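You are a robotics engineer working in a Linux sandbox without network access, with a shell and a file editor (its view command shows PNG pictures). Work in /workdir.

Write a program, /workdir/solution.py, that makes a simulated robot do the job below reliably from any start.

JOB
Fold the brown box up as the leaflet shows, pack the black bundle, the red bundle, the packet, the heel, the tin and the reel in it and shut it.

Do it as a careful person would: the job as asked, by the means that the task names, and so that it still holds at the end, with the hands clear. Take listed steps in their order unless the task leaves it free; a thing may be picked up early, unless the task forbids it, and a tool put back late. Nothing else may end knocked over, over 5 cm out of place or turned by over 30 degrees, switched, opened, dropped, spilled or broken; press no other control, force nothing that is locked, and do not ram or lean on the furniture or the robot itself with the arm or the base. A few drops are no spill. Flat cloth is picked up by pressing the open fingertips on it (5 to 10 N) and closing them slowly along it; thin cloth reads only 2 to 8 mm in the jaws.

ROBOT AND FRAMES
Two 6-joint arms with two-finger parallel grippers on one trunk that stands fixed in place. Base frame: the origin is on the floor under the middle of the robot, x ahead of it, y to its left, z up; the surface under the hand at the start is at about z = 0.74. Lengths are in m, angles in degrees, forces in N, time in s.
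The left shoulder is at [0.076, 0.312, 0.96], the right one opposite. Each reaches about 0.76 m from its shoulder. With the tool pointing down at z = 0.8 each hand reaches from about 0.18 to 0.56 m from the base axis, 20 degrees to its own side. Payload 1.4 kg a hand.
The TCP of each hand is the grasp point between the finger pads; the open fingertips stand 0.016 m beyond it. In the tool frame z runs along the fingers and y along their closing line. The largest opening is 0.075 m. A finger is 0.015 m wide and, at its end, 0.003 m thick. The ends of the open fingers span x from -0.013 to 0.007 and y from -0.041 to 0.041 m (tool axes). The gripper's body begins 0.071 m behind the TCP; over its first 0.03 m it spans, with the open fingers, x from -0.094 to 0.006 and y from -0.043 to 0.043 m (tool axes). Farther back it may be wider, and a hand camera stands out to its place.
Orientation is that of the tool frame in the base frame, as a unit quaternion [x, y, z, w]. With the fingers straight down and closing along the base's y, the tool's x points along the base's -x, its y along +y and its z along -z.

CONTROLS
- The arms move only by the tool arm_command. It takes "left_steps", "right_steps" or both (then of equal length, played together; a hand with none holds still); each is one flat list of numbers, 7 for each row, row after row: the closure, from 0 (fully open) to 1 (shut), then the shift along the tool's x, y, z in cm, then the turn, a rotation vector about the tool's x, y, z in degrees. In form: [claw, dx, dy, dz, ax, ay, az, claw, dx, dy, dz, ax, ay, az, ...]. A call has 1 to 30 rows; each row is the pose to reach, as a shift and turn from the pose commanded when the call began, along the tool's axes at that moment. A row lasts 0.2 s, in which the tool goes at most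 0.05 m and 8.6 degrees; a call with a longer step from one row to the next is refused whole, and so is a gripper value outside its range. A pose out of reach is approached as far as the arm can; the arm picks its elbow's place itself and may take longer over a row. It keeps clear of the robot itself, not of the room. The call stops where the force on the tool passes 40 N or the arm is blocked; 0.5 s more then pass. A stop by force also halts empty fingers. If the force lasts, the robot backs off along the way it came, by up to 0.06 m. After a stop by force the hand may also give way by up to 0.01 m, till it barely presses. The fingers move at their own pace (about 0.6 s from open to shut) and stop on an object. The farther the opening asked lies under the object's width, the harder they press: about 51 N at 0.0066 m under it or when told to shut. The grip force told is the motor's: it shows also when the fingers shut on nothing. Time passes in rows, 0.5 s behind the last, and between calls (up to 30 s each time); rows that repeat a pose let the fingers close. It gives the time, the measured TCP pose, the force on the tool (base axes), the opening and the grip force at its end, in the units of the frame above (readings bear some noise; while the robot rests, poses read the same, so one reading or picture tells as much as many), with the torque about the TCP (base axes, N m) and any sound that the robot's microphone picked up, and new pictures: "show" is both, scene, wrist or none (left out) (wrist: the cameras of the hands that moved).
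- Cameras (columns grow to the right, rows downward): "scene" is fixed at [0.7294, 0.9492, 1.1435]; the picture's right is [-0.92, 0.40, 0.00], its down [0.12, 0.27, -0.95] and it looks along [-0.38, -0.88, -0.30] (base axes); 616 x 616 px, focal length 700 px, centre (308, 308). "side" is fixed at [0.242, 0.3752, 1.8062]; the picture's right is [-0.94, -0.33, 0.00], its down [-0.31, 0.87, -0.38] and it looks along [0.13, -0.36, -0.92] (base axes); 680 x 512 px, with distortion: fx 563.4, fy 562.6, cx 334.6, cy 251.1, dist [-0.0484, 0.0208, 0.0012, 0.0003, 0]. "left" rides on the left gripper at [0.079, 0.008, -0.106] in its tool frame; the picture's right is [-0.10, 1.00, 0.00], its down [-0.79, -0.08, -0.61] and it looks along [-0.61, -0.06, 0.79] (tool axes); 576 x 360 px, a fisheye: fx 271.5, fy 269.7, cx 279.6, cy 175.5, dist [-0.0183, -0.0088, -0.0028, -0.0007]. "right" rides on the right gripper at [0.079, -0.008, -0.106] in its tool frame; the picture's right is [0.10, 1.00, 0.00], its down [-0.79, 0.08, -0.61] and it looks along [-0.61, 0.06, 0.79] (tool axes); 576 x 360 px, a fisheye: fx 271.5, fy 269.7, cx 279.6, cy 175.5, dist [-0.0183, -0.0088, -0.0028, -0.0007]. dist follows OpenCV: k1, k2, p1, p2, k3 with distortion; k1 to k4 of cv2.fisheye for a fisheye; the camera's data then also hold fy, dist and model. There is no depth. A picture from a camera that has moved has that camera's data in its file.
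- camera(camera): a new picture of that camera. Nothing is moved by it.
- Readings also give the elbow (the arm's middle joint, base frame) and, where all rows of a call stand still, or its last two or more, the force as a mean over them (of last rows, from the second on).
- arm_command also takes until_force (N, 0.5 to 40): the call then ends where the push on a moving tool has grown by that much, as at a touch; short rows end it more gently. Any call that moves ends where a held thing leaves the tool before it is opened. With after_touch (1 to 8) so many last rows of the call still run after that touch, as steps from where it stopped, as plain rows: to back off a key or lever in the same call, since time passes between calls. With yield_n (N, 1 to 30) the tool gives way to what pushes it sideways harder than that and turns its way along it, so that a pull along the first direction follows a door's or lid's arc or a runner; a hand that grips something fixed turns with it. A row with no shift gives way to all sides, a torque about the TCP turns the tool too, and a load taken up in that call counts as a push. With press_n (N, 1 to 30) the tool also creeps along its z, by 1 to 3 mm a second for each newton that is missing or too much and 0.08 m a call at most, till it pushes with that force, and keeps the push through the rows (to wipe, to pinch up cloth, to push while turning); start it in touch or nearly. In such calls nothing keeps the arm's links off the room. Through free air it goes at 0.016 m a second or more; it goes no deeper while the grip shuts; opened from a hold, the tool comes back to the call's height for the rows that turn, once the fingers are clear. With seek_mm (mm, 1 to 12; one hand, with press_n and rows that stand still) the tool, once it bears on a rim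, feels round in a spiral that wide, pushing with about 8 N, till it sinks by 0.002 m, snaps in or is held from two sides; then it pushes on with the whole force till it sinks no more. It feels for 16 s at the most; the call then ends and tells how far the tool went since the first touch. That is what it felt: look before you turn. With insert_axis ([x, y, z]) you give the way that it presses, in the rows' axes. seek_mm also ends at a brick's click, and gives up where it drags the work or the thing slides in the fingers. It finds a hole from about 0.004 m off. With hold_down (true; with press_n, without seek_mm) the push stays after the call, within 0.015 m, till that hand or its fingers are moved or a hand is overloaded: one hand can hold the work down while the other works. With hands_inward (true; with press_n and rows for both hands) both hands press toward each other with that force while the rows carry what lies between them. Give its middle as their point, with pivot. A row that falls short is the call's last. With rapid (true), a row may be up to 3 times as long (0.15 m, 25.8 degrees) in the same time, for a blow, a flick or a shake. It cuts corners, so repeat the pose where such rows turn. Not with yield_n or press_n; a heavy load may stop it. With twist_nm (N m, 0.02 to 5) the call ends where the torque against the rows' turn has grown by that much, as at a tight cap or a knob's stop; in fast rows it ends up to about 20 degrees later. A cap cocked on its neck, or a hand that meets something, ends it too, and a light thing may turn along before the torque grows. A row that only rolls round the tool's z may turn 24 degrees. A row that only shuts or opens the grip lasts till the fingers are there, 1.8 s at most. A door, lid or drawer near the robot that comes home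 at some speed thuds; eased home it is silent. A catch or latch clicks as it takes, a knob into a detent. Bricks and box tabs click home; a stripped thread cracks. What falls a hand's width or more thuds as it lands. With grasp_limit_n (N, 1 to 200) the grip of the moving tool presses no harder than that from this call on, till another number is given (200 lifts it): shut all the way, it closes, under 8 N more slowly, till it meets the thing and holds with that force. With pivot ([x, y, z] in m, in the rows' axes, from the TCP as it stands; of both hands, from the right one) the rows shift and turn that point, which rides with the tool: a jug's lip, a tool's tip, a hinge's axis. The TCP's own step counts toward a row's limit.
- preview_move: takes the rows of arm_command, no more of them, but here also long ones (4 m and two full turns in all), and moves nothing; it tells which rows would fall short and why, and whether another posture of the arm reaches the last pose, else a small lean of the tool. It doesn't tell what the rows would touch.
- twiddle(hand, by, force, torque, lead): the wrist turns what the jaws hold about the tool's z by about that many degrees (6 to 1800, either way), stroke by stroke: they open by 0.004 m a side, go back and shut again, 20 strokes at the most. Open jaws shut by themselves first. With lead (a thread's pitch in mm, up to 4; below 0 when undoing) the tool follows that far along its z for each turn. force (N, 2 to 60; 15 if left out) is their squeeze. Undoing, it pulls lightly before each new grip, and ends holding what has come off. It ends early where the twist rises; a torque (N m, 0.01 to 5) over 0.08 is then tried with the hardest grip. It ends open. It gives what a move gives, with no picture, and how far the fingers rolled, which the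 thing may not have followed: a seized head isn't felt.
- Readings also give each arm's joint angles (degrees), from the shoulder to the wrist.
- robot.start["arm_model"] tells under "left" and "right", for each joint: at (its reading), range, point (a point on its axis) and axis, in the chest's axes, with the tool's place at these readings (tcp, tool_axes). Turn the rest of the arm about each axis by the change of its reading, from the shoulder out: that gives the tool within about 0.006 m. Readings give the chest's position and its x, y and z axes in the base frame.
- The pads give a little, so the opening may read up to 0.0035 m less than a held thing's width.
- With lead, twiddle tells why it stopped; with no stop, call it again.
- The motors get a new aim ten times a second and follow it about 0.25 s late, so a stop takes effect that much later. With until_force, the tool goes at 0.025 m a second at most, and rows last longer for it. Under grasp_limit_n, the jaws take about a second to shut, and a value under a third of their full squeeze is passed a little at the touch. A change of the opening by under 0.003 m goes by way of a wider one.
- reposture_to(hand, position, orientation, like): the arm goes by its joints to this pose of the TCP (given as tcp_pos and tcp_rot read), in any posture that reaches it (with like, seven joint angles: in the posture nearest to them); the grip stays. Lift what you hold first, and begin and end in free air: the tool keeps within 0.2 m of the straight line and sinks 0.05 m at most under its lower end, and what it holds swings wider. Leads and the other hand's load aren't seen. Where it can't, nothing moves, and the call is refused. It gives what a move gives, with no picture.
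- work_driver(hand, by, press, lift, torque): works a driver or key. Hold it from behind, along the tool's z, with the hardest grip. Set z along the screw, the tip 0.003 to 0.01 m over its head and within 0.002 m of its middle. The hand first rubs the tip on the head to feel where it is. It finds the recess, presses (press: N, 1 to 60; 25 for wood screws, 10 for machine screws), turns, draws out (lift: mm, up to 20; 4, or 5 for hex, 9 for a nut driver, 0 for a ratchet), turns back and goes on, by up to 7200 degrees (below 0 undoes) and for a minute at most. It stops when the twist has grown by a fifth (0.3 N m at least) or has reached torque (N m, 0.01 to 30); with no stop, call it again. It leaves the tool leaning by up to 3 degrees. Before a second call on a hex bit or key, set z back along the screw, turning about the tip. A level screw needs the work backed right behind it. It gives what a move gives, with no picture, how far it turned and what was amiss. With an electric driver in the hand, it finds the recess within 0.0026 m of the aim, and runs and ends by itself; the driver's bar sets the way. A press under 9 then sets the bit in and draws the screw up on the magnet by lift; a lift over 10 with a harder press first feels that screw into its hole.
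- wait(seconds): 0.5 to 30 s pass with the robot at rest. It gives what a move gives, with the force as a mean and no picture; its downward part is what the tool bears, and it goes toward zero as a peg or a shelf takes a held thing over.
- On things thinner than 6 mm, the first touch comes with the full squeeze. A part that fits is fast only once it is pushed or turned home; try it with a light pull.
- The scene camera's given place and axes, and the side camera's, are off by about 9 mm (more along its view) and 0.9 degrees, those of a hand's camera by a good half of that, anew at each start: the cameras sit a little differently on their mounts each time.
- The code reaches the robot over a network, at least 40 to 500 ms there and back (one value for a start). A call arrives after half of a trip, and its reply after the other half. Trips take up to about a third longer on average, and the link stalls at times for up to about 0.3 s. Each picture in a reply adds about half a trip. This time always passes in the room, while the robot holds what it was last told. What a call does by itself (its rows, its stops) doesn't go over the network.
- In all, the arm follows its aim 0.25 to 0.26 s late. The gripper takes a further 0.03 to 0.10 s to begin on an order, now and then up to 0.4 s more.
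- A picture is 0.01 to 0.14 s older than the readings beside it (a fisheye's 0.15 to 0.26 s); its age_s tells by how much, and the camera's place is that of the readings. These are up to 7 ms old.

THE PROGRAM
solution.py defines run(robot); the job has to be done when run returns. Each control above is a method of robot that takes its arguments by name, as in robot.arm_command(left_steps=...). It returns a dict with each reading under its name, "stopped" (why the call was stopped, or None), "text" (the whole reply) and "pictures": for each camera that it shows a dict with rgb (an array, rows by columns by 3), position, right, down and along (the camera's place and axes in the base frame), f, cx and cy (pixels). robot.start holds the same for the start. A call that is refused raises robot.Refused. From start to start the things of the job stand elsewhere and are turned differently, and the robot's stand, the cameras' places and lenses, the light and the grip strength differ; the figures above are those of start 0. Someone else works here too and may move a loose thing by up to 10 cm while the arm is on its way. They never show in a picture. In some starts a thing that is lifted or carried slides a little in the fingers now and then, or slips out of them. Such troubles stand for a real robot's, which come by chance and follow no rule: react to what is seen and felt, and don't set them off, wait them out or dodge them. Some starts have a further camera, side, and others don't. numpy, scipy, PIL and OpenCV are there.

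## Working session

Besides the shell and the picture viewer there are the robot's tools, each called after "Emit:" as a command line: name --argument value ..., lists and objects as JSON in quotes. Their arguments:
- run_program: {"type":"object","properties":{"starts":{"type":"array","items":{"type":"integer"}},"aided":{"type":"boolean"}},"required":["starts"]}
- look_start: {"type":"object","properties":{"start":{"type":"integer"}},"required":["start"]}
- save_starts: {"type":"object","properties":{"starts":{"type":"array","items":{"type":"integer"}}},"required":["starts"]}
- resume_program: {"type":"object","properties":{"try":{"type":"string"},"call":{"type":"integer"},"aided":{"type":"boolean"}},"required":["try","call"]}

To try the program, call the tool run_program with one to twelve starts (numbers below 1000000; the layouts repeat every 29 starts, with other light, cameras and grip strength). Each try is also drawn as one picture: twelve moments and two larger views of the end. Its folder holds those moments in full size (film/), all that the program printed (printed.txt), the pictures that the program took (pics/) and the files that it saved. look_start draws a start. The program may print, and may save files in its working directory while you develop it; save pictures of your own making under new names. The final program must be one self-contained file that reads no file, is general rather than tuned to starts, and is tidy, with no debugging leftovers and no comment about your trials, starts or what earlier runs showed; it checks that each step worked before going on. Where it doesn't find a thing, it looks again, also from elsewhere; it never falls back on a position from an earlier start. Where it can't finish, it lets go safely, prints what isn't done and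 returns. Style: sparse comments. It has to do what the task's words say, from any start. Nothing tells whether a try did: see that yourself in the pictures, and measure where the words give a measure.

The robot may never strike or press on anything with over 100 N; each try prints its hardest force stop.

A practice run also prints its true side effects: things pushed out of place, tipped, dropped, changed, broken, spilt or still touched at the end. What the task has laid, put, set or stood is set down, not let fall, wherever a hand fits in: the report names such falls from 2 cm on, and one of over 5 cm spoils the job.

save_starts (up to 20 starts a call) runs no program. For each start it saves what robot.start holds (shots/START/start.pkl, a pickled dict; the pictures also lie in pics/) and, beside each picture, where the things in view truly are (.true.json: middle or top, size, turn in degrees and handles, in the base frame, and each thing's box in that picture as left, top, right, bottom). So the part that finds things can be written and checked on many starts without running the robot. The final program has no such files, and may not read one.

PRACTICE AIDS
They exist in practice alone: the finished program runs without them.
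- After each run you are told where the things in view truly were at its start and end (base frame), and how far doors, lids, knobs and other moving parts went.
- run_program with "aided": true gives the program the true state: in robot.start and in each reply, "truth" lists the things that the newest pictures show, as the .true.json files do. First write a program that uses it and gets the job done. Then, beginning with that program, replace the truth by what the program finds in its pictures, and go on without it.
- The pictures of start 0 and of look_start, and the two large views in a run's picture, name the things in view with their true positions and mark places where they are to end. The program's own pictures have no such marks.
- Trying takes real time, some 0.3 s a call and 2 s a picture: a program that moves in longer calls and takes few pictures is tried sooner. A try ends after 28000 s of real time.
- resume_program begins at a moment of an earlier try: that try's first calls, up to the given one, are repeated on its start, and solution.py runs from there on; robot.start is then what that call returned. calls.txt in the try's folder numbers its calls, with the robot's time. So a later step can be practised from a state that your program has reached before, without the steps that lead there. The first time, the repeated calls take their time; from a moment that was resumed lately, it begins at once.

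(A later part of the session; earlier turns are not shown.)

```bash
cd /workdir; cat src/c_arms.py src/d_box.py
```

```text
# ---- arms

JOINTS = [0, 1, 3, 4, 5, 6]
STICK = np.array([0.15, 1.2, 0.8, 0.82, 0.85, 0.9])     # joint friction as an angle
SAG = np.array([0.0, 0.3, 0.2, 0.0, 0.0, 0.0])
GAIN = np.radians([80, 80, 80, 10, 10, 10])             # joint stiffness, N m per degree
PLAY = np.array([-0.15, 0.0, 0.1, -0.4, -0.55, -0.85])  # backlash


class Arm:
    """Kinematics of one arm, and a fitted model of how the real tool differs from its readings."""
    SIGMA = np.r_[[2.5] * 6, [3.0] * 3, [0.7] * 3, [2.0] * 3, [0.6] * 6, [0.25] * 6]

    def __init__(self, model, chest):
        self.at = np.array(model["at"])[JOINTS]
        self.low, self.high = np.array(model["range"])[JOINTS].T
        self.low[2] = 18
        self.points = (np.array(model["point"])[JOINTS] + chest) * 1000
        self.axes = unit(np.array(model["axis"])[JOINTS])
        self.home = pose((np.array(model["tcp"]) + chest) * 1000,
                         Rotation.from_matrix(np.array(model["tool_axes"]).T).as_matrix())
        self.K = np.array([np.cross(np.eye(3), a) for a in self.axes])
        self.set_error(np.zeros(len(self.SIGMA)))

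    def set_error(self, e):
        self.error = e
        self.foot = pose(self.points[0]) @ nudge(e[6:12]) @ pose(-self.points[0])
        self.end = pose(e[12:15])

    def chain(self, q):
        a = np.radians(q - self.at)[:, None, None]
        turns = np.eye(3) + np.sin(a) * self.K + (1 - np.cos(a)) * (self.K @ self.K)
        R, p, points, axes = np.eye(3), np.zeros(3), np.empty((6, 3)), np.empty((6, 3))
        for i in range(6):
            points[i], axes[i] = R @ self.points[i] + p, R @ self.axes[i]
            R = R @ turns[i]
            p = points[i] - R @ self.points[i]
        return pose(p, R) @ self.home, points, axes

    def fk(self, q):
        return self.chain(q)[0]

    def jacobian(self, q):
        T, points, axes = self.chain(q)
        return T, np.vstack([np.cross(axes, T[:3, 3] - points).T, axes.T])

    def ik(self, T, q=None):
        if q is None:
            q = np.array([heading(T[:3, 3] - self.points[0]) * self.axes[0][2], 40, 80, 40, 90, 0])
        for _ in range(25):
            M, J = self.jacobian(q)
            miss = np.r_[T[:3, 3] - M[:3, 3], cv2.Rodrigues(T[:3, :3] @ M[:3, :3].T)[0].ravel() * 200]
            if np.abs(miss).max() < 0.02:
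                return np.r_[q[:5], wrap(q[5])], True
            J[3:] *= 200
            step = np.degrees(np.linalg.solve(J.T @ J + 10 * np.eye(6), J.T @ miss))
            q = q + step * min(1, 25 / np.abs(step).max())
            q[2] = max(q[2], 2)
        return q, False

    def slip(self, q, way):
        e = self.error
        return e[:6] + e[15:21] * (q - [40, 40, 80, 50, 90, 0]) / 50 + (PLAY + e[21:27]) * way

    def real(self, q, way):
        return self.foot @ self.fk(q + self.slip(q, way)) @ self.end

    def solve(self, T, q=None, way=0.0):
        """Motor angles that bring the real tool to T, and how many degrees they keep from the joints' ends."""
        joints, found = self.ik(inv(self.foot) @ T @ inv(self.end), q)
        q = joints - self.slip(joints - self.slip(joints, way), way)
        return q, min((q - self.low).min(), (self.high - q).min()) if found else -np.inf


class Step:
    """A waypoint: real tool pose, opening, force to lean with, and the most mm per row on the way there."""

    def __init__(self, T=None, gap=None, push=(0, 0, 0), pace=30.0, rows=1, swing=False):
        self.T, self.gap, self.push = T, gap, np.asarray(push, float)
        self.pace, self.rows, self.swing = pace, rows, swing


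class Hand:
    def __init__(self, name, start):
        self.name = name
        self.arm = Arm(start["arm_model"][name], np.array(start["chest position"]))
        self.read(start)
        self.settle()
        self.way = np.zeros(6)
        self.claw = float(np.clip(1 - self.gap / 75, 0, 1))
        self.mount = inv(self.told) @ Picture(start["pictures"][name]).T

    def read(self, reply):
        n = self.name
        self.told = pose(np.array(reply[n + "_tcp_pos"]) * 1000, Rotation.from_quat(reply[n + "_tcp_rot"]).as_matrix())
        self.q = np.array(reply[n + "_joint angles"])[JOINTS]
        self.force = np.array(reply[n + "_force"])
        self.gap = reply[n + "_finger_gap"] * 1000

    def settle(self):
        """Takes the measured pose as the commanded one, as the robot does after a stop."""
        self.sent, self.aim, self.at = self.told, self.q, self.q
        self.lead, self.push, self.moved = np.zeros(6), np.zeros(3), False

    @property
    def T(self):
        return self.arm.real(self.q, self.way)

    @property
    def goal(self):
        return self.arm.real(self.aim, self.way)

    @property
    def tip(self):
        return apply(self.T, TIP)

    def give(self, direction):
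        """How many mm the tip yields for each newton along this direction."""
        lever = self.arm.jacobian(self.q)[1][:3].T @ direction
        return lever @ np.radians(lever / 1000 / GAIN)

    def flex(self, q):
        return self.arm.jacobian(q)[1][:3].T @ self.push / 1000 / GAIN

    def rows(self, step):
        """Commands for one waypoint, led by the joints' friction and by the force asked."""
        arm = self.arm
        if step.T is None and step.push.any() and not self.moved:
            self.aim = self.q
        self.moved = True
        A, push, first, out = self.goal, self.push, self.aim, []
        B = A if step.T is None else step.T
        self.claw = self.claw if step.gap is None else 1 - step.gap / 75
        far, turn = apart(A, B)
        count = max(step.rows, int(np.ceil(max(far / step.pace, turn / min(7.0, step.pace)))))
        if step.swing:
            last, room = arm.solve(B, None, self.way)
            count = max(count, int(np.abs(last - first).max() / 8) + 1)
        for t in np.arange(1, count + 1) / count:
            q, room = (first + t * (last - first), room) if step.swing else arm.solve(blend(A, B, t), self.aim, self.way)
            if room < -6:
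                raise Failed(f"the {self.name} arm cannot reach {B[:3, 3].round()}")
            way = np.clip(self.way + (q - self.aim) / 0.7, -1, 1)
            q = np.clip(q - arm.slip(q, way) + arm.slip(q, self.way), arm.low, arm.high)
            self.aim, self.way, self.push = q, way, push + t * (step.push - push)
            q = q + self.flex(q)
            moving = np.abs(q - self.at) > 0.15
            self.lead, self.at = np.where(moving, np.sign(q - self.at), self.lead), np.where(moving, q, self.at)
            command = np.clip(q + STICK * self.lead - SAG, arm.low + [0.5, 0.5, -3.5, 0.5, 0.5, 0.5], arm.high - 0.5)
            out.append((arm.fk(command), self.claw))
        return out


class Rig:
    def __init__(self, robot):
        self.robot = robot
        self.hands = {n: Hand(n, robot.start) for n in HANDS}
        self.clicks = 0

    def call(self, control, **args):
        reply = getattr(self.robot, control)(**args)
        self.clicks += sum(line.count("click") for line in reply.get("text", "").split("\n") if "heard" in line)
        if "left_tcp_pos" in reply:
            for hand in self.hands.values():
                hand.read(reply)
        return reply

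    def picture(self, name):
        """A picture of a hand's camera, placed by the arm's model."""
        hand = self.hands[name]
        picture = Picture(self.call("camera", camera=name)["pictures"][name])
        picture.hand, picture.T = name, hand.T @ hand.mount
        picture.q, picture.way, picture.gap = hand.q, hand.way, hand.gap
        return picture

    def plan(self, plans):
        """Rows for lists of Steps, one list for each hand named, in step with each other."""
        tracks = {n: [] for n in plans}
        for hand in map(self.hands.get, plans):
            hand.at, hand.moved = hand.q + hand.flex(hand.q), False
        for i in range(max(map(len, plans.values()))):
            for n, plan in plans.items():
                if i < len(plan):
                    tracks[n] += self.hands[n].rows(plan[i])
            longest = max(map(len, tracks.values()))
            for track in tracks.values():
                track += track[-1:] * (longest - len(track))
        last, rows = {n: self.hands[n].sent for n in plans}, []
        for i in range(longest):
            gaps = [apart(last[n], tracks[n][i][0]) for n in plans]
            parts = max(1, int(np.ceil(max(max(far / 48, turn / 8.3) for far, turn in gaps))))
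            rows += [{n: (blend(last[n], tracks[n][i][0], (k + 1) / parts), tracks[n][i][1]) for n in plans}
                     for k in range(parts)]
            last = {n: tracks[n][i][0] for n in plans}
        return rows

    def move(self, squeeze=None, **plans):
        hands = [self.hands[n] for n in plans]
        before = [dict(vars(hand)) for hand in hands]
        try:
            rows = self.plan(plans)
        except Failed:
            for hand, state in zip(hands, before):
                vars(hand).update(state)
            raise
        for i in range(0, len(rows), 30):
            self.send(rows[i:i + 30], squeeze)
        for _ in range(3):
            before = [hand.q for hand in hands]
            if not any(np.abs(hand.q - hand.aim).max() > 4 and not hand.push.any() for hand in hands):
                break
            self.send(rows[-1:] * 2)
            if max(np.abs(hand.q - q).max() for hand, q in zip(hands, before)) < 1:
                break

    def send(self, rows, squeeze=None):
        args = {} if squeeze is None else {"grasp_limit_n": squeeze}
        for n in rows[0]:
            back = inv(self.hands[n].sent)
            args[n + "_steps"] = [float(v) for row in rows for D in [back @ row[n][0]]
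                                  for v in (row[n][1], *D[:3, 3] / 10, *rotvec(D))]
        reply = self.call("arm_command", **args)
        for n in rows[0]:
            self.hands[n].sent = rows[-1][n][0]
        short = [line for line in reply["text"].split("\n") if "out of reach" in line]
        if reply["stopped"] or short:
            idle = {n: [Step(push=hand.push, rows=2)] for n, hand in self.hands.items()
                    if n not in rows[0] and hand.push.any()}
            for n in HANDS if reply["stopped"] else rows[0]:
                self.hands[n].settle()
            if idle and reply["stopped"]:
                self.move(**idle)
            raise Stopped(str(reply["stopped"] or short[0]))


# ---- the box as hinged panels: parent, a point of the crease, its axis, outline on the flat blank

def mirrored(half):
    return half + [(x, -y) for x, y in half[::-1]]


PANELS = {
    "bottom": (None, None, None, mirrored([(-79, 106.5), (79, 106.5)])),
    "front": ("bottom", (-79, 0), Y, mirrored([(-128.2, 107), (-79, 107)])),
    "top": ("front", (-128.2, 0), Y, mirrored([(-134.8, 103), (-128.2, 103)])),
    "inner": ("top", (-134.8, 0), Y, mirrored([(-181.4, 100.4), (-134.8, 103)])),
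    "back": ("bottom", (79, 0), -Y, mirrored([(79, 106.5), (128.3, 106.5)])),
    "lid": ("back", (128.3, 0), -Y, mirrored([(128.3, 102.1), (277, 102.1)])),
    "flap": ("lid", (277, 0), -Y, mirrored([(277, 97.8), (318.7, 85.3)])),
}
for _hand, _s in SIDE.items():
    for _part, _parent, _at, _axis, _outline in (
            ("side", "bottom", (0, 106.5), _s * X, [(-76, 106.5), (-76, 155.7), (76, 155.7), (76, 106.5)]),
            ("front ear", _hand + " side", (-75.7, 0), Y,
             [(-134.7, 109.3), (-134.7, 144), (-114, 153.7), (-76, 153.7), (-76, 109.3)]),
            ("back ear", _hand + " side", (75.7, 0), -Y,
             [(76, 109.7), (76, 153.8), (112, 153.8), (131.9, 144), (131.9, 109.7)]),
            ("wing", "lid", (0, 102.1), _s * X,
             [(134, 102.1), (142, 117), (158, 131.4), (181, 143.5), (255.5, 143.5), (270, 102.1)])):
        PANELS[f"{_hand} {_part}"] = (_parent, (_at[0], _s * _at[1]), _axis, [(x, _s * y) for x, y in _outline][::_s])
HINGES = list(PANELS)[1:]
MID = 1.5                                               # half the card's thickness


def frames(angles):
    """For each panel, the motion from its place on the flat blank to its place at these fold angles."""
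    out = {"bottom": np.eye(4)}
    for name in HINGES:
        parent, at, axis, _ = PANELS[name]
        out[name] = out[parent] @ about(np.array([*at, MID]), axis, angles.get(name, 0.0))
    return out


def depth_in(outline, P):
    """How far points lie inside a convex, clockwise outline."""
    O = np.array(outline, float)
    E = unit(np.roll(O, -1, 0) - O)
    return (E[:, 1] * (P[..., None, 0] - O[:, 0]) - E[:, 0] * (P[..., None, 1] - O[:, 1])).min(-1)


def finger_points():
    """The skin of the shut fingers in the tool frame."""
    out = []
    for z in np.arange(15.0, -60, -1.5):
        flare = np.interp(-z, [-15, -9.5, 2, 22, 43, 55, 60], [-3, -8, -17, -30, -50, -75, -94])
        half = np.interp(-z, [-15, -12, 0, 12, 20, 50, 70], [2.7, 3.1, 5.3, 7.4, 10.5, 23, 25])
        out += [(x, s * half * np.interp(x, [-94, 7], [0.5, 1]), z) for x in np.linspace(7, flare, 8) for s in (1, -1)]
    return np.array(out)


FINGERS = finger_points()
```

```bash
cd /workdir; cat src/e_track.py src/g_moves.py; cat t/dbg.py t/x1.py mk.sh last.sh
```

```text
# ---- seeing the box

def edge_pieces():
    """Short pieces of all cut edges and creases: panel, middle, half length along the edge, whether a crease."""
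    def on_crease(name, p):
        _, at, axis, _ = PANELS[name]
        return np.linalg.norm(np.cross(p - [*at, MID], axis)) < 0.5

    out = []
    for i, (name, (parent, _, _, outline)) in enumerate(PANELS.items()):
        corners = np.c_[outline, np.full(len(outline), MID)]
        for a, b in zip(corners, np.roll(corners, -1, 0)):
            count = int(np.linalg.norm(b - a) / 15 + 0.4)
            for p in (a + (b - a) * (k + 0.5) / count for k in range(count)):
                if not any(PANELS[child][0] == name and on_crease(child, p) for child in HINGES):
                    tab = p[0] < -181 and 45 < abs(p[1]) < 75
                    out.append((i, p - 2.9 * tab * X, (b - a) / count / 2, bool(parent) and on_crease(name, p)))
    return map(np.array, zip(*out))


def hangs_on(panel, hinge):
    return panel is not None and (panel == hinge or hangs_on(PANELS[panel][0], hinge))


PIECE_PANEL, PIECE_AT, PIECE_HALF, PIECE_CREASE = edge_pieces()
PIECE_PARENT = np.array([list(PANELS).index(panel[0] or "bottom") for panel in PANELS.values()])[PIECE_PANEL]
CARRIES = np.array([[hangs_on(panel, hinge) for hinge in HINGES] for panel in PANELS])
OFFSETS = np.arange(-12, 12.01, 0.5)


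class Shape:
    """The box's panels and edges in the room."""

    def __init__(self, box, angles):
        self.frames = np.array([box @ F for F in frames(angles).values()])
        R, p = self.frames[PIECE_PANEL, :3, :3], self.frames[PIECE_PANEL, :3, 3]
        self.at, self.half = (R @ PIECE_AT[..., None])[..., 0] + p, (R @ PIECE_HALF[..., None])[..., 0]
        self.normal, self.parent_normal = R[..., 2], self.frames[PIECE_PARENT, :3, 2]
        self.pivots = np.array([apply(F, [*PANELS[n][1], MID]) for n, F in zip(HINGES, self.frames[1:])])
        self.axes = np.array([F[:3, :3] @ PANELS[n][2] for n, F in zip(HINGES, self.frames[1:])])

    def hit(self, eye, P):
        """How far from the eye the rays through these points first meet a panel."""
        rays, first = unit(P - eye), np.full(P.shape[:-1], np.inf)
        for F, (_, _, _, outline) in zip(self.frames, PANELS.values()):
            origin, along = apply(inv(F), eye), rays @ F[:3, :3]
            far = (MID - origin[2]) / (along[..., 2] + 1e-9)
            met = (far > 0) & (depth_in(outline, origin + along * far[..., None]) > -0.5)
            first = np.where(met, np.minimum(first, far), first)
        return first

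    def surface(self, step=22):
        grid = np.stack(np.meshgrid(np.arange(-176, 320, step), np.arange(-143, 150, step), MID), -1).reshape(-1, 3)
        return np.concatenate([apply(F, grid[depth_in(panel[3], grid) > 3])
                               for F, panel in zip(self.frames, PANELS.values())])


class Edges:
    """The pieces of edge that a camera should see: outline against the room, or a line between card and card."""

    def __init__(self, picture, camera, shape, among=True):
        eye = camera[:3, 3]
        view = shape.at - eye
        across = unit(np.cross(view, shape.half))
        beside = np.stack([0 * across, 4.5 * across, -4.5 * across])
        hit = shape.hit(eye, shape.at + beside)
        plus, minus = np.isfinite(hit[1:])
        px = picture.project(shape.at, camera)
        keep = among & (hit[0] > np.linalg.norm(view, axis=1) - 2.5) & (plus | minus) & picture.inside(px)
        keep &= np.linalg.norm(np.cross(unit(view), unit(shape.half)), axis=1) > 0.15
        self.picture, self.index, self.outline = picture, np.flatnonzero(keep), (plus != minus)[keep]
        outward = np.cross(shape.normal, shape.half)
        across = (across * np.where(np.where(plus == minus, (across * outward).sum(1) < 0, plus), -1, 1)[:, None])[keep]
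        view, normal, parent, crease = view[keep], shape.normal[keep], shape.parent_normal[keep], PIECE_CREASE[keep]
        thick = MID * np.where(crease, 1, np.abs((normal * across).sum(1)))
        facing, parent_facing = (-np.sign((n * view).sum(1, keepdims=True)) for n in (normal, parent))
        cut_shows = ~crease & ((outward[keep] * view).sum(1) < 0)
        corner = np.where(crease[:, None], 1.2 * unit(normal + parent) * np.where(facing == parent_facing, facing, -1),
                          normal * facing * ~cut_shows[:, None])
        self.at = shape.at[keep] + np.where(self.outline[:, None], across * thick[:, None], MID * corner)
        thick = np.where(self.outline, 0, np.where(crease, 1.2, thick * cut_shows))
        self.px = picture.project(self.at[:, None] + shape.half[keep, None] * np.linspace(-0.7, 0.7, 4)[:, None], camera)
        along = unit(self.px[:, -1] - self.px[:, 0])
        normal = np.c_[along[:, 1], -along[:, 0]]
        moved = picture.project(self.at[:, None] + np.r_[np.eye(3) * 0.1, np.zeros((1, 3))], camera)
        slope = ((moved[:, :3] - moved[:, 3:]) * normal[:, None]).sum(-1) / 0.1
        self.scale = np.abs((slope * across).sum(1))
        sign = np.sign((slope * across).sum(1))[:, None]
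        self.normal, self.slope, self.width = normal * sign, slope * sign, thick * self.scale

    def profile(self, image, offsets):
        px = self.px[:, :, None] + self.normal[:, None, None] * offsets[:, None, :, None]
        return sample(image, px).mean(1)

    def score(self, offsets):
        """From 0 to 1, how much each piece looks like its edge when shifted across by these pixels."""
        picture = self.picture
        span = np.maximum(self.width + 1.1, offsets[:, 1] - offsets[:, 0])[:, None]
        inner, outer = (self.profile(picture.card, offsets + s * (span + 1.5)) for s in (-1, 1))
        near, far = (self.profile(picture.card, offsets + s * span) for s in (-1, 1))
        a, b, c = (self.profile(picture.light, offsets + s * span) for s in (-1, 0, 1))
        outline = np.clip(near - far, 0, 1) * ramp(inner, 0.3, 0.7) * ramp(outer, 0.7, 0.3)
        contrast = np.abs(a - c) + 2 * np.maximum(np.minimum(a, c) - b, 0)
        line = contrast / (contrast + 0.15) * ramp(np.where(a > c, inner, outer), 0.3, 0.7)
        line *= np.where(PIECE_CREASE[self.index, None], 1, ramp(inner, 0.4, 0.8))
        return np.where(self.outline[:, None], outline, line) * (self.profile(picture.free, offsets) > 0.9)


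class Sighting:
    """Fits the box's pose, its fold angles and a small error of each camera's pose to pictures."""

    def __init__(self, pictures, box, angles, box_sigma, angle_sigma, camera_sigma):
        self.pictures, self.start = pictures, (box, np.array([angles[n] for n in HINGES]))
        self.sigma = np.r_[box_sigma, [angle_sigma[n] for n in HINGES], np.tile(camera_sigma, len(pictures))]
        self.set(np.zeros(len(self.sigma)))

    def set(self, x):
        self.x = x
        self.box = self.start[0] @ nudge(x[:6])
        self.angles = dict(zip(HINGES, self.start[1] + x[6:20]))
        self.cameras = [pose(p.tip) @ nudge(e) @ pose(-p.tip) @ p.T for p, e in zip(self.pictures, x[20:].reshape(-1, 6))]
        self.shape = Shape(self.box, self.angles)

    def edges(self, among=True):
        return [Edges(p, camera, self.shape, among) for p, camera in zip(self.pictures, self.cameras)]

    def jacobian(self, i, edges):
        g, P, R = edges.slope, edges.at, self.start[0][:3, :3]
        J = np.zeros((len(g), len(self.x)))
        J[:, :6] = np.c_[g @ R, np.radians(np.cross(P - self.box[:3, 3], g)) @ R]
        swing = np.cross(self.shape.axes, P[:, None] - self.shape.pivots)
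        J[:, 6:20] = np.radians((swing * g[:, None]).sum(-1)) * CARRIES[PIECE_PANEL[edges.index]]
        J[:, 20 + 6 * i:26 + 6 * i] = -np.c_[g, np.radians(np.cross(P - self.pictures[i].tip, g))]
        return J

    def refine(self, rounds=12, spread=None):
        """Matches edges within a window that narrows as the fit gets surer."""
        prior = np.diag(1 / self.sigma ** 2)
        window = np.diag(self.sigma ** 2) if spread is None else spread
        for _ in range(rounds):
            H, b, matched, expected = prior.copy(), -prior @ self.x, 0, 0
            for i, edges in enumerate(self.edges()):
                if not len(edges.index):
                    continue
                J = self.jacobian(i, edges)
                noise = np.where(edges.outline, 0.35 + 0.3 * edges.scale, 0.5 + 0.9 * edges.scale)
                doubt = np.sqrt(np.minimum(((J @ window) * J).sum(1), 900) + noise ** 2)
                offsets = OFFSETS * np.maximum(doubt / 4.5, 0.4)[:, None]
                near = np.exp(-0.5 * (offsets / doubt[:, None]) ** 2)
                weight = edges.score(offsets) ** 3 * near + 1e-9
                total = weight.sum(1)
                shift = (weight * offsets).sum(1) / total
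                spreading = (weight * (offsets - shift[:, None]) ** 2).sum(1) / total
                sure = weight.max(1) / (weight.max(1) + np.where(edges.outline, 0.03, 0.02))
                w = sure / (noise ** 2 + 0.5 * spreading + 0.15 * doubt ** 2) * np.clip(1 - spreading / doubt ** 2, 0.1, 1)
                H += J.T @ (J * w[:, None])
                b += J.T @ (w * shift)
                clear = edges.outline & (sample(edges.picture.free, edges.px).min(1) > 0.9)
                matched, expected = matched + (sure[clear] > 0.6).sum(), expected + clear.sum()
            self.covariance = np.linalg.inv(H)
            self.set(self.x + self.covariance @ b)
            window = 0.4 * window + 0.6 * self.covariance
        self.matched, self.share = matched, matched / max(expected, 1)
        self.doubt = dict(zip(HINGES, np.sqrt(np.diag(self.covariance))[6:20]))
        return self

    def scan(self, hinge, values):
        """Jumps to the angle at which the hinge's panels match best, if the fit has settled at another."""
        k, scores = HINGES.index(hinge), []
        among = CARRIES[PIECE_PANEL, k] & ~(PIECE_CREASE & (PIECE_PANEL == k + 1))
        for value in values:
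            shape, total = Shape(self.box, {**self.angles, hinge: value}), 0
            for edges in (Edges(p, camera, shape, among) for p, camera in zip(self.pictures, self.cameras)):
                if len(edges.index):
                    score = edges.score(np.outer(0.5 + edges.scale, [-1, 0, 1])).max(1)
                    total += ((score - 0.35) * (sample(edges.picture.free, edges.px).min(1) > 0.9)).sum()
            scores.append(total - 0.6 * np.log1p(((value - self.start[1][k]) / self.sigma[6 + k]) ** 2))
        best = values[np.argmax(scores)]
        if abs(best - self.angles[hinge]) > 4:
            self.start[1][k], self.x[6 + k] = best, 0
            self.set(self.x)
            self.refine(5, self.covariance + np.diag(np.eye(len(self.x))[6 + k] * 9))


def search_box(pictures, box, angles, reach, turn):
    """The place on the table near `box` at which most of the box's surface falls on card in the pictures."""
    points = Shape(pose(0 * Z, rot(Z, -heading(box[:3, 0])) @ box[:3, :3]), angles).surface()
    votes = [cv2.blur(np.where(p.light > np.log(60), 2 * p.card - 1, p.card) * p.free, (5, 5)) for p in pictures]
    random = np.random.default_rng(0)
    middle, spread = np.array([*box[:2, 3], heading(box[:3, 0])]), np.array([reach, reach, turn], float) / 2
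    for count in (900, 300, 300, 200, 200, 200):
        tries = middle + spread * random.normal(size=(count, 3))
        P = np.array([apply(pose([x, y, box[2, 3]], rot(Z, yaw)), points) for x, y, yaw in tries])
        score = sum(sample(vote, p.project(P)).sum(1) for p, vote in zip(pictures, votes))
        best = tries[np.argsort(-score)[:12]]
        middle, spread = best.mean(0), 1.3 * best.std(0) + 0.1 * spread
    return pose([*middle[:2], box[2, 3]], rot(Z, middle[2] - heading(box[:3, 0])) @ box[:3, :3])


def calibrate(hands, sightings, box):
    """Fits the arms' errors and the blank's place to the camera poses measured against the blank."""
    n = len(Arm.SIGMA)
    views = [(s.pictures[0], inv(s.box) @ s.cameras[0] @ inv(hands[s.pictures[0].hand].mount),
              np.linalg.inv(np.linalg.cholesky(3 * s.covariance[20:, 20:] + np.diag(np.repeat([1.2, 0.4], 3) ** 2))))
             for s in sightings]

    def place(x):
        return box @ pose([x[-3], x[-2], 0], rot(Z, x[-1]))

    def residual(x):
        for i, hand in enumerate(hands.values()):
            hand.arm.set_error(x[i * n:(i + 1) * n])
        out, B = [], place(x)
        for picture, seen, weight in views:
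            T, S = hands[picture.hand].arm.real(picture.q, picture.way), B @ seen
            turn = np.degrees(cv2.Rodrigues(T[:3, :3] @ S[:3, :3].T)[0].ravel())
            out.append(weight @ np.r_[apply(T, TIP) - apply(S, TIP), turn])
        return np.concatenate(out)

    x = np.zeros(2 * n + 3)
    for scale in (10, 3, 1.5, 1.5):
        x = robust_step(residual, x, np.r_[Arm.SIGMA, Arm.SIGMA, 30, 30, 5], scale)
    return place(x), np.abs(residual(x)).reshape(-1, 6).max(1)


# ---- moves

class Worker:
    """Hand moves in the box frame."""

    def __init__(self, robot):
        self.rig = Rig(robot)
        self.hands = self.rig.hands
        self.box = None
        self.angles = dict.fromkeys(HINGES, 0.0)
        self.offset = dict.fromkeys(HANDS, np.eye(4))

    def frame(self, hand):
        """The box's pose with the error that this hand's camera last showed in its arm."""
        return self.offset[hand] @ self.box

    def at(self, hand, tip, z=-Z, x=-X, point=TIP, frame=None):
        m = MIRROR[hand]
        return (self.frame(hand) if frame is None else frame) @ tool(m * tip, m * z, m * x, m * point)

    def over_table(self, hand, x, y, z, *angles):
        return self.at(hand, [x, y, z], *lean(*angles), frame=on_table(0, 0))

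    def way(self, hand, v):
        return self.frame(hand)[:3, :3] @ (MIRROR[hand] * v)

    def where(self, hand, point=TIP):
        return MIRROR[hand] * apply(inv(self.frame(hand)) @ self.hands[hand].T, MIRROR[hand] * point)

    def go(self, hand, *steps, squeeze=None):
        self.rig.move(squeeze, **{hand: steps})

    def attempt(self, hand, *steps, squeeze=None):
        try:
            self.go(hand, *steps, squeeze=squeeze)
        except Stopped:
            return False
        return True

    def eased(self, hand, T):
        """T with the fingers tipped away from the arm's foot as far as its reach demands."""
        arm, tip = self.hands[hand].arm, apply(T, TIP)
        for deg in range(0, 61, 4):
            M = about(tip, np.cross(tip - arm.points[0], Z), deg) @ T
            q, room = arm.solve(M)
            if room > -np.inf and q[2] > 32 and q[3] < arm.high[3] - 4:
                return M
        return T

import pickle, time as _time
np.set_printoptions(precision=1, suppress=True, linewidth=190)
SHORT = lambda n: n.replace('brown box ', '').replace('right ', 'R').replace('left ', 'L').replace('front ', 'f').replace('back ', 'b').replace('lid ', 'l').replace(' ', '')
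KEY = lambda n: (lambda k: {'front wall': 'front', 'wall top': 'top', 'inner wall': 'inner', 'back wall': 'back', 'lid flap': 'flap'}.get(k, k))(n.replace('brown box ', '').replace('lid wing', 'wing'))
D = dict(calls=0, reply={}, shots=[], t0=_time.time(), pics=0)
_call = Rig.call
def _call2(self, control, **a):
    r = _call(self, control, **a); D['calls'] += 1; D['reply'] = r
    for l in r['text'].split('\n'):
        if 'heard' in l: print('   SOUND', D['calls'], l[:120])
    return r
Rig.call = _call2
_picture = Rig.picture
def _picture2(self, name):
    p = _picture(self, name); r = D['reply']; D['pics'] += 1
    p.call = D['calls']; p.truth = {t['name']: t for t in r.get('truth', [])}
    D['shots'].append(dict(call=D['calls'], hand=name, T=p.T, q=p.q, way=p.way, gap=p.gap, truth=p.truth, told=self.hands[name].told, data={k: v for k, v in r['pictures'][name].items() if k != 'rgb'}, hands={h: (H.T, H.gap) for h, H in self.hands.items()}))
    return p
Rig.picture = _picture2
_send = Rig.send
def _send2(self, rows, *a):
    try: _send(self, rows, *a)
    except Stopped as e:
        print('   STOP', D['calls'], list(rows[0]), str(e)[:150]); raise
    for n in rows[0]:
        H = self.hands[n]; d = apart(H.sent, H.told)
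        if np.linalg.norm(H.push) < 0.5 and (d[0] > 24 or d[1] > 7) and len(rows) < 30: print('   OFF', D['calls'], n, '%.0f mm %.1f deg' % d, H.q, H.force)
Rig.send = _send2
def finish():
    pickle.dump(D['shots'], open('shots.pkl', 'wb'))
    print('calls', D['calls'], 'pics', D['pics'], 'real %.0f' % (_time.time() - D['t0']), 'cpu %.0f' % _time.process_time(), 'start', _time.strftime('%H:%M:%S', _time.gmtime(D['t0'])))
TOUR = [(300, 230, 255, 8, 0, 180), (470, 290, 225, 10, 0, 90), (310, 270, 250, 8, 0, 90), (335, 240, 250, 6, 24, 110),
 (300, 200, 100, 0, 0, 150), (330, 80, 85, 0, 0, 180), (350, 25, 85, 15, 25, 180), (460, 40, 90, 15, 22, 180), (360, 130, 95, 10, 45, 180),
 (430, 130, 90, 22, 0, 180), (455, 110, 90, -4, 5, 160), (490, 220, 90, 0, 0, 110), (450, 50, 150, -8, 32, 110), (400, -30, 100, 28, 15, 90),
 (390, 75, 85, 0, 0, 90), (290, 10, 100, 0, 25, 90), (290, 70, 90, 8, -12, 80), (270, 140, 110, 0, 40, 95), (335, 240, 250, 6, 24, 110)]
def run(robot):
    j = Worker(robot)
    try:
        for k in TOUR[:4]:
            j.rig.move(**{h: [Step(j.over_table(h, *k), 75, pace=40, swing=True), Step()] for h in HANDS})
            for h in HANDS: j.rig.picture(h)
        for h in HANDS:
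            for k in TOUR[4:]:
                j.go(h, Step(j.over_table(h, *k), pace=40, swing=True), Step()); j.rig.picture(h)
    finally: finish()
#!/bin/bash
cd /workdir; cat src/*.py t/dbg.py "$@" > solution.py; python3 -c "import ast;ast.parse(open('/workdir/solution.py').read())"
#!/bin/bash
cd /workdir; date; d=$(ls -d runs/* | tail -1); echo $d; sed 's/np.float64//g; s/\(\.[0-9]\)[0-9]\{6,\}/\1/g' $d/printed.txt | grep -v '^ *[~^]*$' | grep -v '^  File\|^    [a-z~]' | sed "s/${2:-zzzz}//g" | head -${1:-90} | cut -c1-200
```

```bash
cd /workdir; cat dev/job.py
```

```text
# ---- the job

SIDE = {"left": 1, "right": -1}
OTHER = {"left": "right", "right": "left"}
TABLE = 740.0


def lean(forward=0.0, inward=0.0):
    """Finger direction for the left hand: down, tipped away from the robot and toward the middle."""
    return rot(X, -inward) @ rot(Y, -forward) @ -Z


def postures(*keys):
    """Finger and flat-side directions by fold angle, from rows of: angle, forward lean, inward lean, heading."""
    K = np.array(keys, float)

    def grip(a):
        forward, inward, heading = (np.interp(a, K[:, 0], K[:, i]) for i in (1, 2, 3))
        return lean(forward, inward), rot(Z, heading) @ X
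    return grip


class Job:
    def __init__(self, robot):
        self.rig = Rig(robot)
        self.hands = self.rig.hands
        self.box = None
        self.angles = {name: 0.0 for name in PANELS if name != "bottom"}
        self.seen = {}

    def frame(self, hand):
        return self.seen.get(hand, self.box)

    def at(self, hand, tip, z=-Z, x=-X, point=TIP):
        """A tool pose from the box frame, written for the left hand and mirrored for the right one."""
        m = np.array([1, SIDE[hand], 1])
        return self.frame(hand) @ tool(m * tip, m * z, m * x, m * point)

    def way(self, hand, v):
        return self.frame(hand)[:3, :3] @ (np.array([1, SIDE[hand], 1]) * v)

    def where(self, hand, point=TIP):
        m = np.array([1, SIDE[hand], 1])
        return m * apply(inv(self.frame(hand)) @ self.hands[hand].T, m * point)

    def go(self, hand, *steps, squeeze=None):
        self.rig.move(squeeze, **{hand: list(steps)})

    def attempt(self, hand, *steps, squeeze=None):
        try:
            self.go(hand, *steps, squeeze=squeeze)
        except Stopped:
            return False
        return True

    def eased(self, hand, T):
        """T with the fingers tipped away from the arm's foot as far as its reach demands."""
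        arm, tip = self.hands[hand].arm, apply(T, TIP)
        for deg in range(0, 61, 4):
            M = about(tip, np.cross(tip - arm.points[0], Z), deg) @ T
            q, room = arm.solve(M)
            if room > -99 and q[2] > 32 and q[3] < arm.high[3] - 4:
                return M
        return T

    def travel(self, hand, T, gap=None, height=110.0, pace=15.0):
        """Up, across and down to T."""
        A = self.hands[hand].goal
        top = max(TABLE + height, min(A[2, 3], T[2, 3]))
        up, over = (self.eased(hand, pose(Z * max(0, top - M[2, 3])) @ M) for M in (A, T))
        self.go(hand, Step(up, pace=20), Step(over, gap, pace=40, swing=True), Step(T, pace=pace))

    def park(self, hand):
        s = SIDE[hand]
        self.travel(hand, tool([300, s * 290, TABLE + 170], -Z, -X), height=150, pace=40)

    def press_to(self, hand, T, direction, force, most, near=1.5):
        """Moves to T against a resistance, leaning along the direction as hard as it takes."""
        H = self.hands[hand]
        for _ in range(6):
            self.go(hand, Step(T, push=direction * force, pace=5, rows=2))
            short = (apply(T, TIP) - H.tip) @ direction
            if short < near or force >= most:
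                break
            force = min(most, force + short / H.give(direction) * 0.8)
        return short, force

    def hold(self, hand, x, y, force=18.0, z=lean(15, 25), turn=-X):
        """Pins the bottom to the table."""
        H = self.hands[hand]
        self.travel(hand, self.at(hand, [x, y, 25], z, turn), 0)
        self.go(hand, Step(self.at(hand, [x, y, -3], z, turn), pace=6))
        self.go(hand, Step(pose(-2 * Z) @ H.T, push=-force * Z, rows=3))

    def let_up(self, hand, by=25):
        H = self.hands[hand]
        self.go(hand, Step(rows=2), Step(self.eased(hand, pose(by * Z) @ H.goal), pace=10))

    def look_flat(self, hand):
        H = self.hands[hand]
        camera, count, miss = fit_flat(self.rig.picture(hand), inv(self.frame(hand)) @ H.T @ H.mount, (14, 8, 5, 4, 4))
        self.seen[hand] = H.T @ H.mount @ inv(camera)
        return count, miss

    def pinch_ear(self, hand, pitch=22):
        """Grips the back ear across its width, one finger in the slit beside it."""
        H, gap = self.hands[hand], 58
        inner = TIP - Y * gap / 2

        def spot(z):
            return self.at(hand, [96, 103, z], lean(pitch, 0.5), -X, inner)

        self.travel(hand, spot(16), gap)
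        for attempt in range(5):
            self.look_flat(hand)
            self.go(hand, Step(spot(8), gap, pace=4))
            self.look_flat(hand)
            self.attempt(hand, Step(spot(0), pace=3), Step(spot(0), push=-8 * Z, rows=2))
            for g, rows in ((53, 1), (49, 1), (45.7, 1), (42.5, 3), (39, 1)):
                self.attempt(hand, Step(None, g, push=-8 * Z, rows=rows))
            print(' pinch', H.gap, self.where(hand), H.force)
            if H.gap > 41.3:
                self.go(hand, Step(None, 30, push=-6 * Z, rows=2), Step(pose(Z) @ H.T, rows=2))
                return
            self.go(hand, Step(pose(14 * Z) @ H.goal, pace=4), Step(spot(16), gap, rows=3))
        raise Failed("the ear could not be gripped")

    def slide(self, hand, target):
        H = self.hands[hand]
        self.look_flat(hand)
        self.go(hand, Step(target @ inv(self.box) @ H.goal, pace=8))

    def against(self, hand, panel, angles, spot, z, x, away=0.0):
        """The pose in which the shut fingers touch a panel's outer face, their tip over this spot of the blank."""
        F = frames({**self.angles, **angles})[panel]
        m = np.array([1, SIDE[hand], 1])
        T = tool(apply(F, m * [*spot, 0]), m * z, m * x)
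        P = apply(inv(F) @ T, FINGERS)
        depth = P[within(PANELS[panel][3], P), 2].max()
        return self.frame(hand) @ pose(-(depth + away) * F[:3, 2]) @ T, self.frame(hand)[:3, :3] @ F[:3, 2]

    def push_over(self, hand, panel, spot, grip, end, force, start=None, back=30, also=lambda a: {}):
        """Pushes a panel round its crease; grip gives the finger's directions at each angle."""
        first = self.angles[panel] if start is None else start

        def at(a, away=0.0):
            return self.against(hand, panel, {panel: a, **also(a)}, spot, *grip(a), away)

        steps = []
        for a in np.linspace(first, end, int((end - first) / 8) + 2):
            T, normal = at(a)
            steps.append(Step(T, push=normal * force * min(1, (a - first) / 20), pace=6))
        self.go(hand, *steps)
        print(' press', self.press_to(hand, T, normal, force, 2.5 * force), self.where(hand), self.hands[hand].force)
        self.note('pressed')
        self.go(hand, *[Step(at(a, 3)[0], pace=6) for a in np.linspace(end, end - back, 7)[1:]])

    def side_up(self, hand):
        H, name = self.hands[hand], hand + " side"
        hinge = np.array([0, 106.5, MID])
        self.hold(OTHER[hand], 0, 25)
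        grip, B = H.T, self.frame(hand)
        turn = lambda a: B @ about(hinge * [1, SIDE[hand], 1], X, SIDE[hand] * a) @ inv(B) @ grip
        self.go(hand, *[Step(turn(a), pace=4) for a in range(8, 49, 8)])
        self.note('turned')
        self.go(hand, Step(turn(30), pace=4), Step(None, 52, rows=3))
        self.go(hand, Step(H.goal @ pose([0, 0, -30]), pace=6))
        self.sense('released')
        a = self.angles[name]
        grip = postures((90, 10, 45, 180), (135, 10, 25, 180))
        T = self.against(hand, name, {}, (10, 147), *grip(a), 4)[0]
        self.travel(hand, pose(self.way(hand, 22 * Y + 3 * Z)) @ T, 0, height=70)
        self.go(hand, Step(T, pace=6))
        return grip

    def ear_in(self, hand, which):
        name, s = f"{hand} {which} ear", 1 if which == "back" else -1
        if s > 0:
            grip = postures((0, 0, 28, 180), (90, -6, 5, 180), (150, -3, -10, 160))
        else:
            grip = postures((0, 0, 44, 95), (45, 6, 34, 90), (90, 12, 10, 80), (150, 8, -12, 80))
        spot, side = (s * 122, 128), self.angles[hand + ' side']
        also = lambda a: {hand + ' side': side + np.interp(a, [0, 10, 40, 90, 150], [0, 18, 18, 4, -3])}
        T = self.against(hand, name, {}, spot, *grip(0), 16)[0]
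        self.travel(hand, pose(self.way(hand, rot(X, side) @ Y * 40)) @ T, 0, height=80)
        self.go(hand, Step(T, pace=10))
        self.push_over(hand, name, spot, grip, (162 if hand == 'left' else 154) if s > 0 else 146, 1.3, back=55, also=also)
        self.sense(name)
        self.let_up(hand, 45)

    def grip_on(self, hand, panel, spot, into, flat, **angles):
        """The pose for gripping a panel at a spot of the blank, the fingers pointing along `into` on it."""
        m = np.array([1, SIDE[hand], 1])
        F = frames({**self.angles, **angles})[panel]
        return self.frame(hand) @ F @ tool(m * [*spot, MID], m * [*into, 0], m * [*flat, 0])

    def wall_pose(self, hand, x, tilt, angle):
        name = hand + " side"
        return self.grip_on(hand, name, (x, 121), (np.tan(np.radians(tilt)), -1), (-1, 0), **{name: angle})

    def take_wall(self, hand, x, tilt):
        H, angle = self.hands[hand], self.angles[hand + " side"]
        T = self.wall_pose(hand, x, tilt, angle)
        self.travel(hand, pose(self.wall_pose(hand, x, 0, angle)[:3, 2] * -50) @ T, 30, height=125)
        self.sense('wall', (hand,))
        T = self.wall_pose(hand, x, tilt, angle)
        self.go(hand, Step(T, pace=8), Step(T, 0, rows=4))
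        print(' wall grip', H.gap, self.where(hand), apply(inv(self.box) @ T, TIP))
        self.go(hand, Step(self.wall_pose(hand, x, tilt, max(angle, 86)), pace=6))
        self.note('gripped')
        return inv(self.box) @ H.goal

    def tipped(self, flat, deg):
        """The box tipped up about its back crease, or for angles below zero about its front crease."""
        return flat @ about(np.array([79.0 * np.sign(deg), 0, 0]), Y, deg)

    def raise_front(self, hand, grip, y=10):
        """Lifts the nose of the box for the hand to grip the front strip, and lowers it while the strip is held up."""
        other, home = OTHER[hand], pose([350, 0, TABLE])

        def at(lift, back, front, bend, force):
            self.box = home @ about(318.7 * X, Y, lift) @ about(79 * X, Y, back)
            T = self.grip_on(hand, "inner", (-157, y), (1, -0.47), (0, 1), front=front, top=bend / 2, inner=bend / 2)
            push = rot(Y, lift + back + front) @ Z * force
            return Step(T, push=push, pace=12), Step(self.box @ grip, push=-push - Z * force, pace=12)

        self.go(other, at(0, 5, 0, 0, 0)[1], at(14, 10, 0, 0, 0)[1])
        self.note('nose up')
        flat, T = at(14, 10, 0, 0, 0)[0].T, at(14, 10, 0, 20, 0)[0].T
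        self.travel(hand, pose(-40 * flat[:3, 2]) @ T, 66, height=215, pace=14)
        self.go(hand, Step(T, pace=12), Step(T, 0, rows=5))
        self.note(f'strip grip {self.hands[hand].gap}')
        keys = np.array([(14, 10, 0, 20, 0), (10, 11, 22, 18, 3), (0, 13, 66, 12, 3), (0, 12, 92, 10, 3)])
        path = [at(*key) for a, b in zip(keys[:-1], keys[1:]) for key in np.linspace(a, b, 5)[1:]]
        self.rig.move(**{hand: [p[0] for p in path], other: [p[1] for p in path]})
        self.sense('front folded', ('scene',))
        self.rig.move(**{n: [step] for n, step in zip((hand, other), at(0, 14, 60, 4, 0))})
        self.let_go(hand, 30, 40)
        self.sense('front rests', ('scene',))

        def under(back, front, force, away=0.0):
            self.box = home @ about(79 * X, Y, back)
            T, normal = self.against(hand, "inner", {"front": front, "top": 0, "inner": 0}, (-160, y),
                                     rot(Y, -back) @ lean(6, 25), Y, away)
            return Step(T, push=normal * force, pace=8), Step(self.box @ grip, push=-Z * 2.5 * force, pace=8)

        T = under(14, 46, 0, 9)[0].T
        self.go(hand, Step(T @ pose(-45 * Z), 0, pace=15), Step(T, pace=10))
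        self.note('under')
        path = [under(*key) for key in np.linspace((14, 52, 1), (0, 78, 3), 4)]
        self.rig.move(**{hand: [p[0] for p in path], other: [p[1] for p in path]})
        self.sense('front up', ('scene',))

    def pin_wall(self, hand, force=22):
        """Stands the gripped wall upright and presses it on the table."""
        H = self.hands[hand]
        hinge = np.array([0, SIDE[hand] * 106.5, MID])
        turn = self.box @ about(hinge, X, SIDE[hand] * 4) @ inv(self.box)
        self.go(hand, Step(turn @ H.goal, pace=5), Step(None, push=-force * Z, rows=3))

    def roll_front(self, hand, y=15):
        """Rolls the inner wall over the ears with the far finger; the near one backs the front wall at the end."""
        H, first, z = self.hands[hand], self.angles["front"], lean(0, 25)

        def bent(total):
            return frames({"front": 90, "top": min(90, total * 0.55), "inner": total - min(90, total * 0.55)})["inner"]

        def spot(total):
            F = bent(total)
            P = apply(F, [-134.8 - np.interp(total, [0, 40, 90, 130, 180], [39, 40, 41, 38, 34]), y, 0])
            return P - X * np.interp(total, [0, 15, 90, 130, 180], [5, 3, 1.5, 0, 0]), F[:3, 2]

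        def step(total, force, slack=10, rows=2):
            P, normal = spot(total)
            gap = max(0, (45 if total < 90 else P[0] + 80.5) + slack)
            T = self.at(hand, P, z, Y, TIP + Y * gap / 2)
            return Step(T, gap, push=self.way(hand, normal * force * [1 if total < 90 else 0.3, 1, 1]), pace=6, rows=rows)

        def reached():
            tip = self.where(hand, TIP + Y * H.gap / 2)
            totals = np.arange(0, 181.0)
            return totals[np.argmin([np.linalg.norm((spot(t)[0] - tip)[::2]) for t in totals])], tip

        for a in np.linspace(first, 90, 3)[1:]:
            T, normal = self.against(hand, "inner", {"front": a}, (-166, y), z, Y)
            self.go(hand, Step(T, push=normal * 3, pace=6))
        self.go(hand, step(0, 3, rows=6))
        self.note('front up')
        total, force = 0, 5.0
        for _ in range(20):
            aim = min(total + 20, 140)
            self.go(hand, step(aim, force, np.interp(aim, [110, 140], [10, 3])))
            total, tip = reached()
            self.note(f'aim {aim} at {total} f {force:.1f} gap {H.gap:.0f} {tip} {H.force}')
            force = np.clip(force + (aim - total - 4) * 0.15, 3, 16)
            if total > 130:
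                break
        self.sense('hooked', ('side', 'scene'))
        for total in (150, 165, 180):
            self.attempt(hand, step(total, force, -1, 3))
            self.note(f'{total} gap {H.gap:.1f} {reached()} {H.force}')
        self.attempt(hand, Step(None, 3, rows=2))
        self.latch_front(hand)

    def latch_front(self, hand, y=15):
        """Squeezes the double wall and wipes it downward, so that the tabs sink into the bottom."""
        H, z = self.hands[hand], lean(0, 25)
        x = self.where(hand)[0]
        for attempt in range(4):
            self.attempt(hand, Step(self.at(hand, [x, y, 22], z, Y), 15, pace=6), Step(None, 0, rows=3), squeeze=200)
            self.note(f'closed {H.gap} {self.where(hand)} {H.force}')
            x = self.where(hand)[0]
            for force in (12, 18, 24, 28):
                self.attempt(hand, Step(None, 0, push=-force * Z, rows=3), squeeze=10)
                self.note(f'wipe {force} gap {H.gap:.1f} {self.where(hand)} {H.force} {self.rig.reply[hand+"_grasp_force"]}')
                if self.rig.clicks >= 2:
                    break
            self.attempt(hand, Step(None, 15, rows=3), squeeze=200)
            if self.rig.clicks >= 2:
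                break
        else:
            raise Failed("the front wall's tabs did not click")
        x += 2.5
        self.attempt(hand, Step(None, 24, rows=2), squeeze=200)
        self.go(hand, Step(self.at(hand, [x, y, 66], z, Y), pace=12), Step(None, 0, rows=2))
        self.note('open')
        for force in (3, 18):
            self.attempt(hand, Step(self.at(hand, [x, y, 52], z, Y), push=-force * Z, pace=5, rows=2))
            self.note(f'top {force} {self.where(hand)} {H.force}')
        self.let_up(hand, 30)
        self.sense('rolled')

    def let_go(self, hand, gap=30, by=55):
        H = self.hands[hand]
        if H.push.any():
            self.attempt(hand, Step(H.T, rows=3))
        self.attempt(hand, Step(None, gap, rows=3))
        self.go(hand, Step(H.goal @ pose(-by * Z), pace=14))

    def take_front(self, hand):
        """Grips the front wall, leaning out of the other hand's way."""
        T = self.at(hand, [-75.7, 80, 26], lean(0, 44), Y)
        self.travel(hand, pose(45 * Z) @ T, 40, height=90)
        self.go(hand, Step(T, pace=10), Step(T, 0, rows=4))
        self.note(f'front grip {self.hands[hand].gap}')
        self.sense()
        self.grip = inv(self.box) @ self.hands[hand].T

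    def wing_pose(self, hand, back, lid, wing):
        name = hand + " wing"
        return self.grip_on(hand, name, (244, 128), (-0.6, -1), (-1, 0), back=back, lid=lid, **{name: wing})

    def flap_pose(self, hand, back, lid, flap):
        return self.grip_on(hand, "flap", (301, 36), (-1, -0.6), (0, 1), back=back, lid=lid, flap=flap)

    def take_edge(self, hand, at, height):
        """Grips a wing or the flap, with the jaws turned a little the way it is to fold."""
        def poses():
            return (at(hand, self.angles["back"], self.angles["lid"], a) for a in (28, 0))

        T, flat = poses()
        self.travel(hand, pose(-40 * flat[:3, 2]) @ T, 70, height=height)
        self.sense('before edge', ('scene', hand))
        T, flat = poses()
        self.go(hand, Step(T, pace=10), Step(T, 0, rows=5))
        self.note(f'edge grip {self.hands[hand].gap}')
        assert self.hands[hand].gap > 1

    def placed(self, hand, x, y, yaw):
        return pose([x, SIDE[hand] * y, TABLE], rot(Z, SIDE[hand] * yaw))

    def state(self, hand):
        """Place and yaw of the box, mirrored for the right hand, and the angles of its back wall and lid."""
        B, s = self.box, SIDE[hand]
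        return B[0, 3], s * B[1, 3], s * np.degrees(np.arctan2(B[1, 0], B[0, 0])), self.angles["back"], self.angles["lid"]

    def carry(self, hand, at, *keys):
        """Leads a gripped panel through these states and angles, while the other hand leads the box."""
        steps, holds = [], []
        for a, b in zip(np.array(keys[:-1], float), np.array(keys[1:], float)):
            for key in np.linspace(a, b, int(np.abs(b - a).max() / 8) + 2)[1:]:
                self.box = self.placed(hand, *key[:3])
                steps.append(Step(at(hand, *key[3:]), pace=16))
                holds.append(Step(self.box @ self.grip, push=-4 * Z, pace=16))
        self.rig.move(**{hand: steps, OTHER[hand]: holds})
        self.note(str(keys[-1]))

    def back_up(self, hand):
        """The other hand tips the box for this one to take its wing, and lowers it while the lid is drawn upright."""
        other, flat, grip = OTHER[hand], self.box, self.grip
        home = pose([355, 0, TABLE])

        def at(yaw, tip, start=home):
            turn = about(apply(start, -79 * X), Z, SIDE[hand] * yaw)
            return pose([yaw / 3, 0, min(tip / 2, 6)]) @ turn @ self.tipped(start, -tip)

        self.go(other, *[Step(at(34 * max(0, t - 0.3) / 0.7, 30 * t, blend(flat, home, t)) @ grip, pace=14)
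                         for t in (0.3, 0.65, 1)])
        self.box = at(34, 30)
        self.take_edge(hand, self.wing_pose, 150)
        off = self.box @ inv(at(34, 30))
        wing, wall = [], []
        for t, back, lid, force in zip((0.2, 0.4, 0.6, 0.8, 1, 1, 1, 1), (14, 28, 42, 56, 70, 85, 98, 108),
                                       (-2, -4, -6, -8, -10, -13, -16, -18), (1.3, 2, 2.4, 2.7, 3, 4, 5, 5.5)):
            B = at(34 - 14 * back / 108, 30 * (1 - t))
            self.box = blend(off @ B, B, t)
            push = self.box[:3, :3] @ rot(Y, -back) @ Z * force
            wing.append(Step(self.wing_pose(hand, back, lid, 28), push=push, pace=16))
            wall.append(Step(B @ grip, push=-push / 2 - 14 * t * t * Z, pace=16))
        self.rig.move(**{hand: wing, other: wall})
        peek(self)
        self.rig.move(**{hand: [Step(self.wing_pose(hand, 60, 0, 28), pace=16)], other: [Step(B @ grip, push=-5 * Z)]})
        self.angles.update(back=60, lid=0)

    def fold_wing(self, hand, lid):
        self.carry(hand, self.wing_pose, (*self.state(hand), 28), (360, 0, 0, 45, lid, 50), (385, 10, -18, 45, 45, 120),
                   (400, 20, -30, 45, 52, 166))
        peek(self)
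        self.carry(hand, self.wing_pose, (400, 20, -30, 45, 52, 166), (380, 10, -18, 42, 36, 120), (360, 0, -5, 40, 32, 90))
        self.let_go(hand, 40)
        self.sense('wing', ('scene', 'side', hand))

    def fold_flap(self, hand):
        self.shift_box(OTHER[hand], 315, 36)
        self.sense('',('scene','side'))
        self.take_edge(hand, self.flap_pose, 200)
        self.carry(hand, self.flap_pose, (*self.state(hand), 28), (345, 0, 15, 20, 8, 140))
        peek(self)
        self.carry(hand, self.flap_pose, (345, 0, 15, 20, 8, 140), (350, 0, 15, 34, 16, 74))
        self.let_go(hand, 40)
        self.sense('flap', ('scene', 'side'))

    def shift_box(self, hand, x, yaw):
        """Slides the box by the hand that grips it."""
        H, target = self.hands[hand], pose([x, 0, TABLE], rot(Z, yaw))
        self.go(hand, Step(H.T, rows=2), Step(target @ self.grip, pace=7), Step(target @ self.grip, push=-4 * Z, rows=2))
        self.box = target

    def behind(self, hand, back, lid, force, away=0.0, down=0.0):
        """The shut fingers on the outside of the lid, close to its crease."""
        grip = postures((48, -5, 52, 180), (90, 8, 45, 180), (130, 4, 42, 180), (180, 0, 36, 180))
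        spot = np.interp(back + lid, [40, 100], [215, 156]), np.interp(back + lid, [40, 100], [80, 55])
        T, normal = self.against(hand, "lid", {"back": back, "lid": lid}, spot, *grip(back + lid), away)
        return Step(T, push=unit(normal - down * Z) * force, pace=10)

    def push_lid(self, hand, *keys):
        self.go(hand, *[self.behind(hand, *key) for a, b in zip(keys[:-1], keys[1:]) for key in np.linspace(a, b, 5)[1:]])

    def on_flap(self, hand, lid, flap, force, away=0.0):
        T, normal = self.against(hand, "flap", {"back": 88, "lid": lid, "flap": flap}, (303, 10), lean(22, 20), Y, away)
        return Step(T, push=normal * force, pace=8)
```

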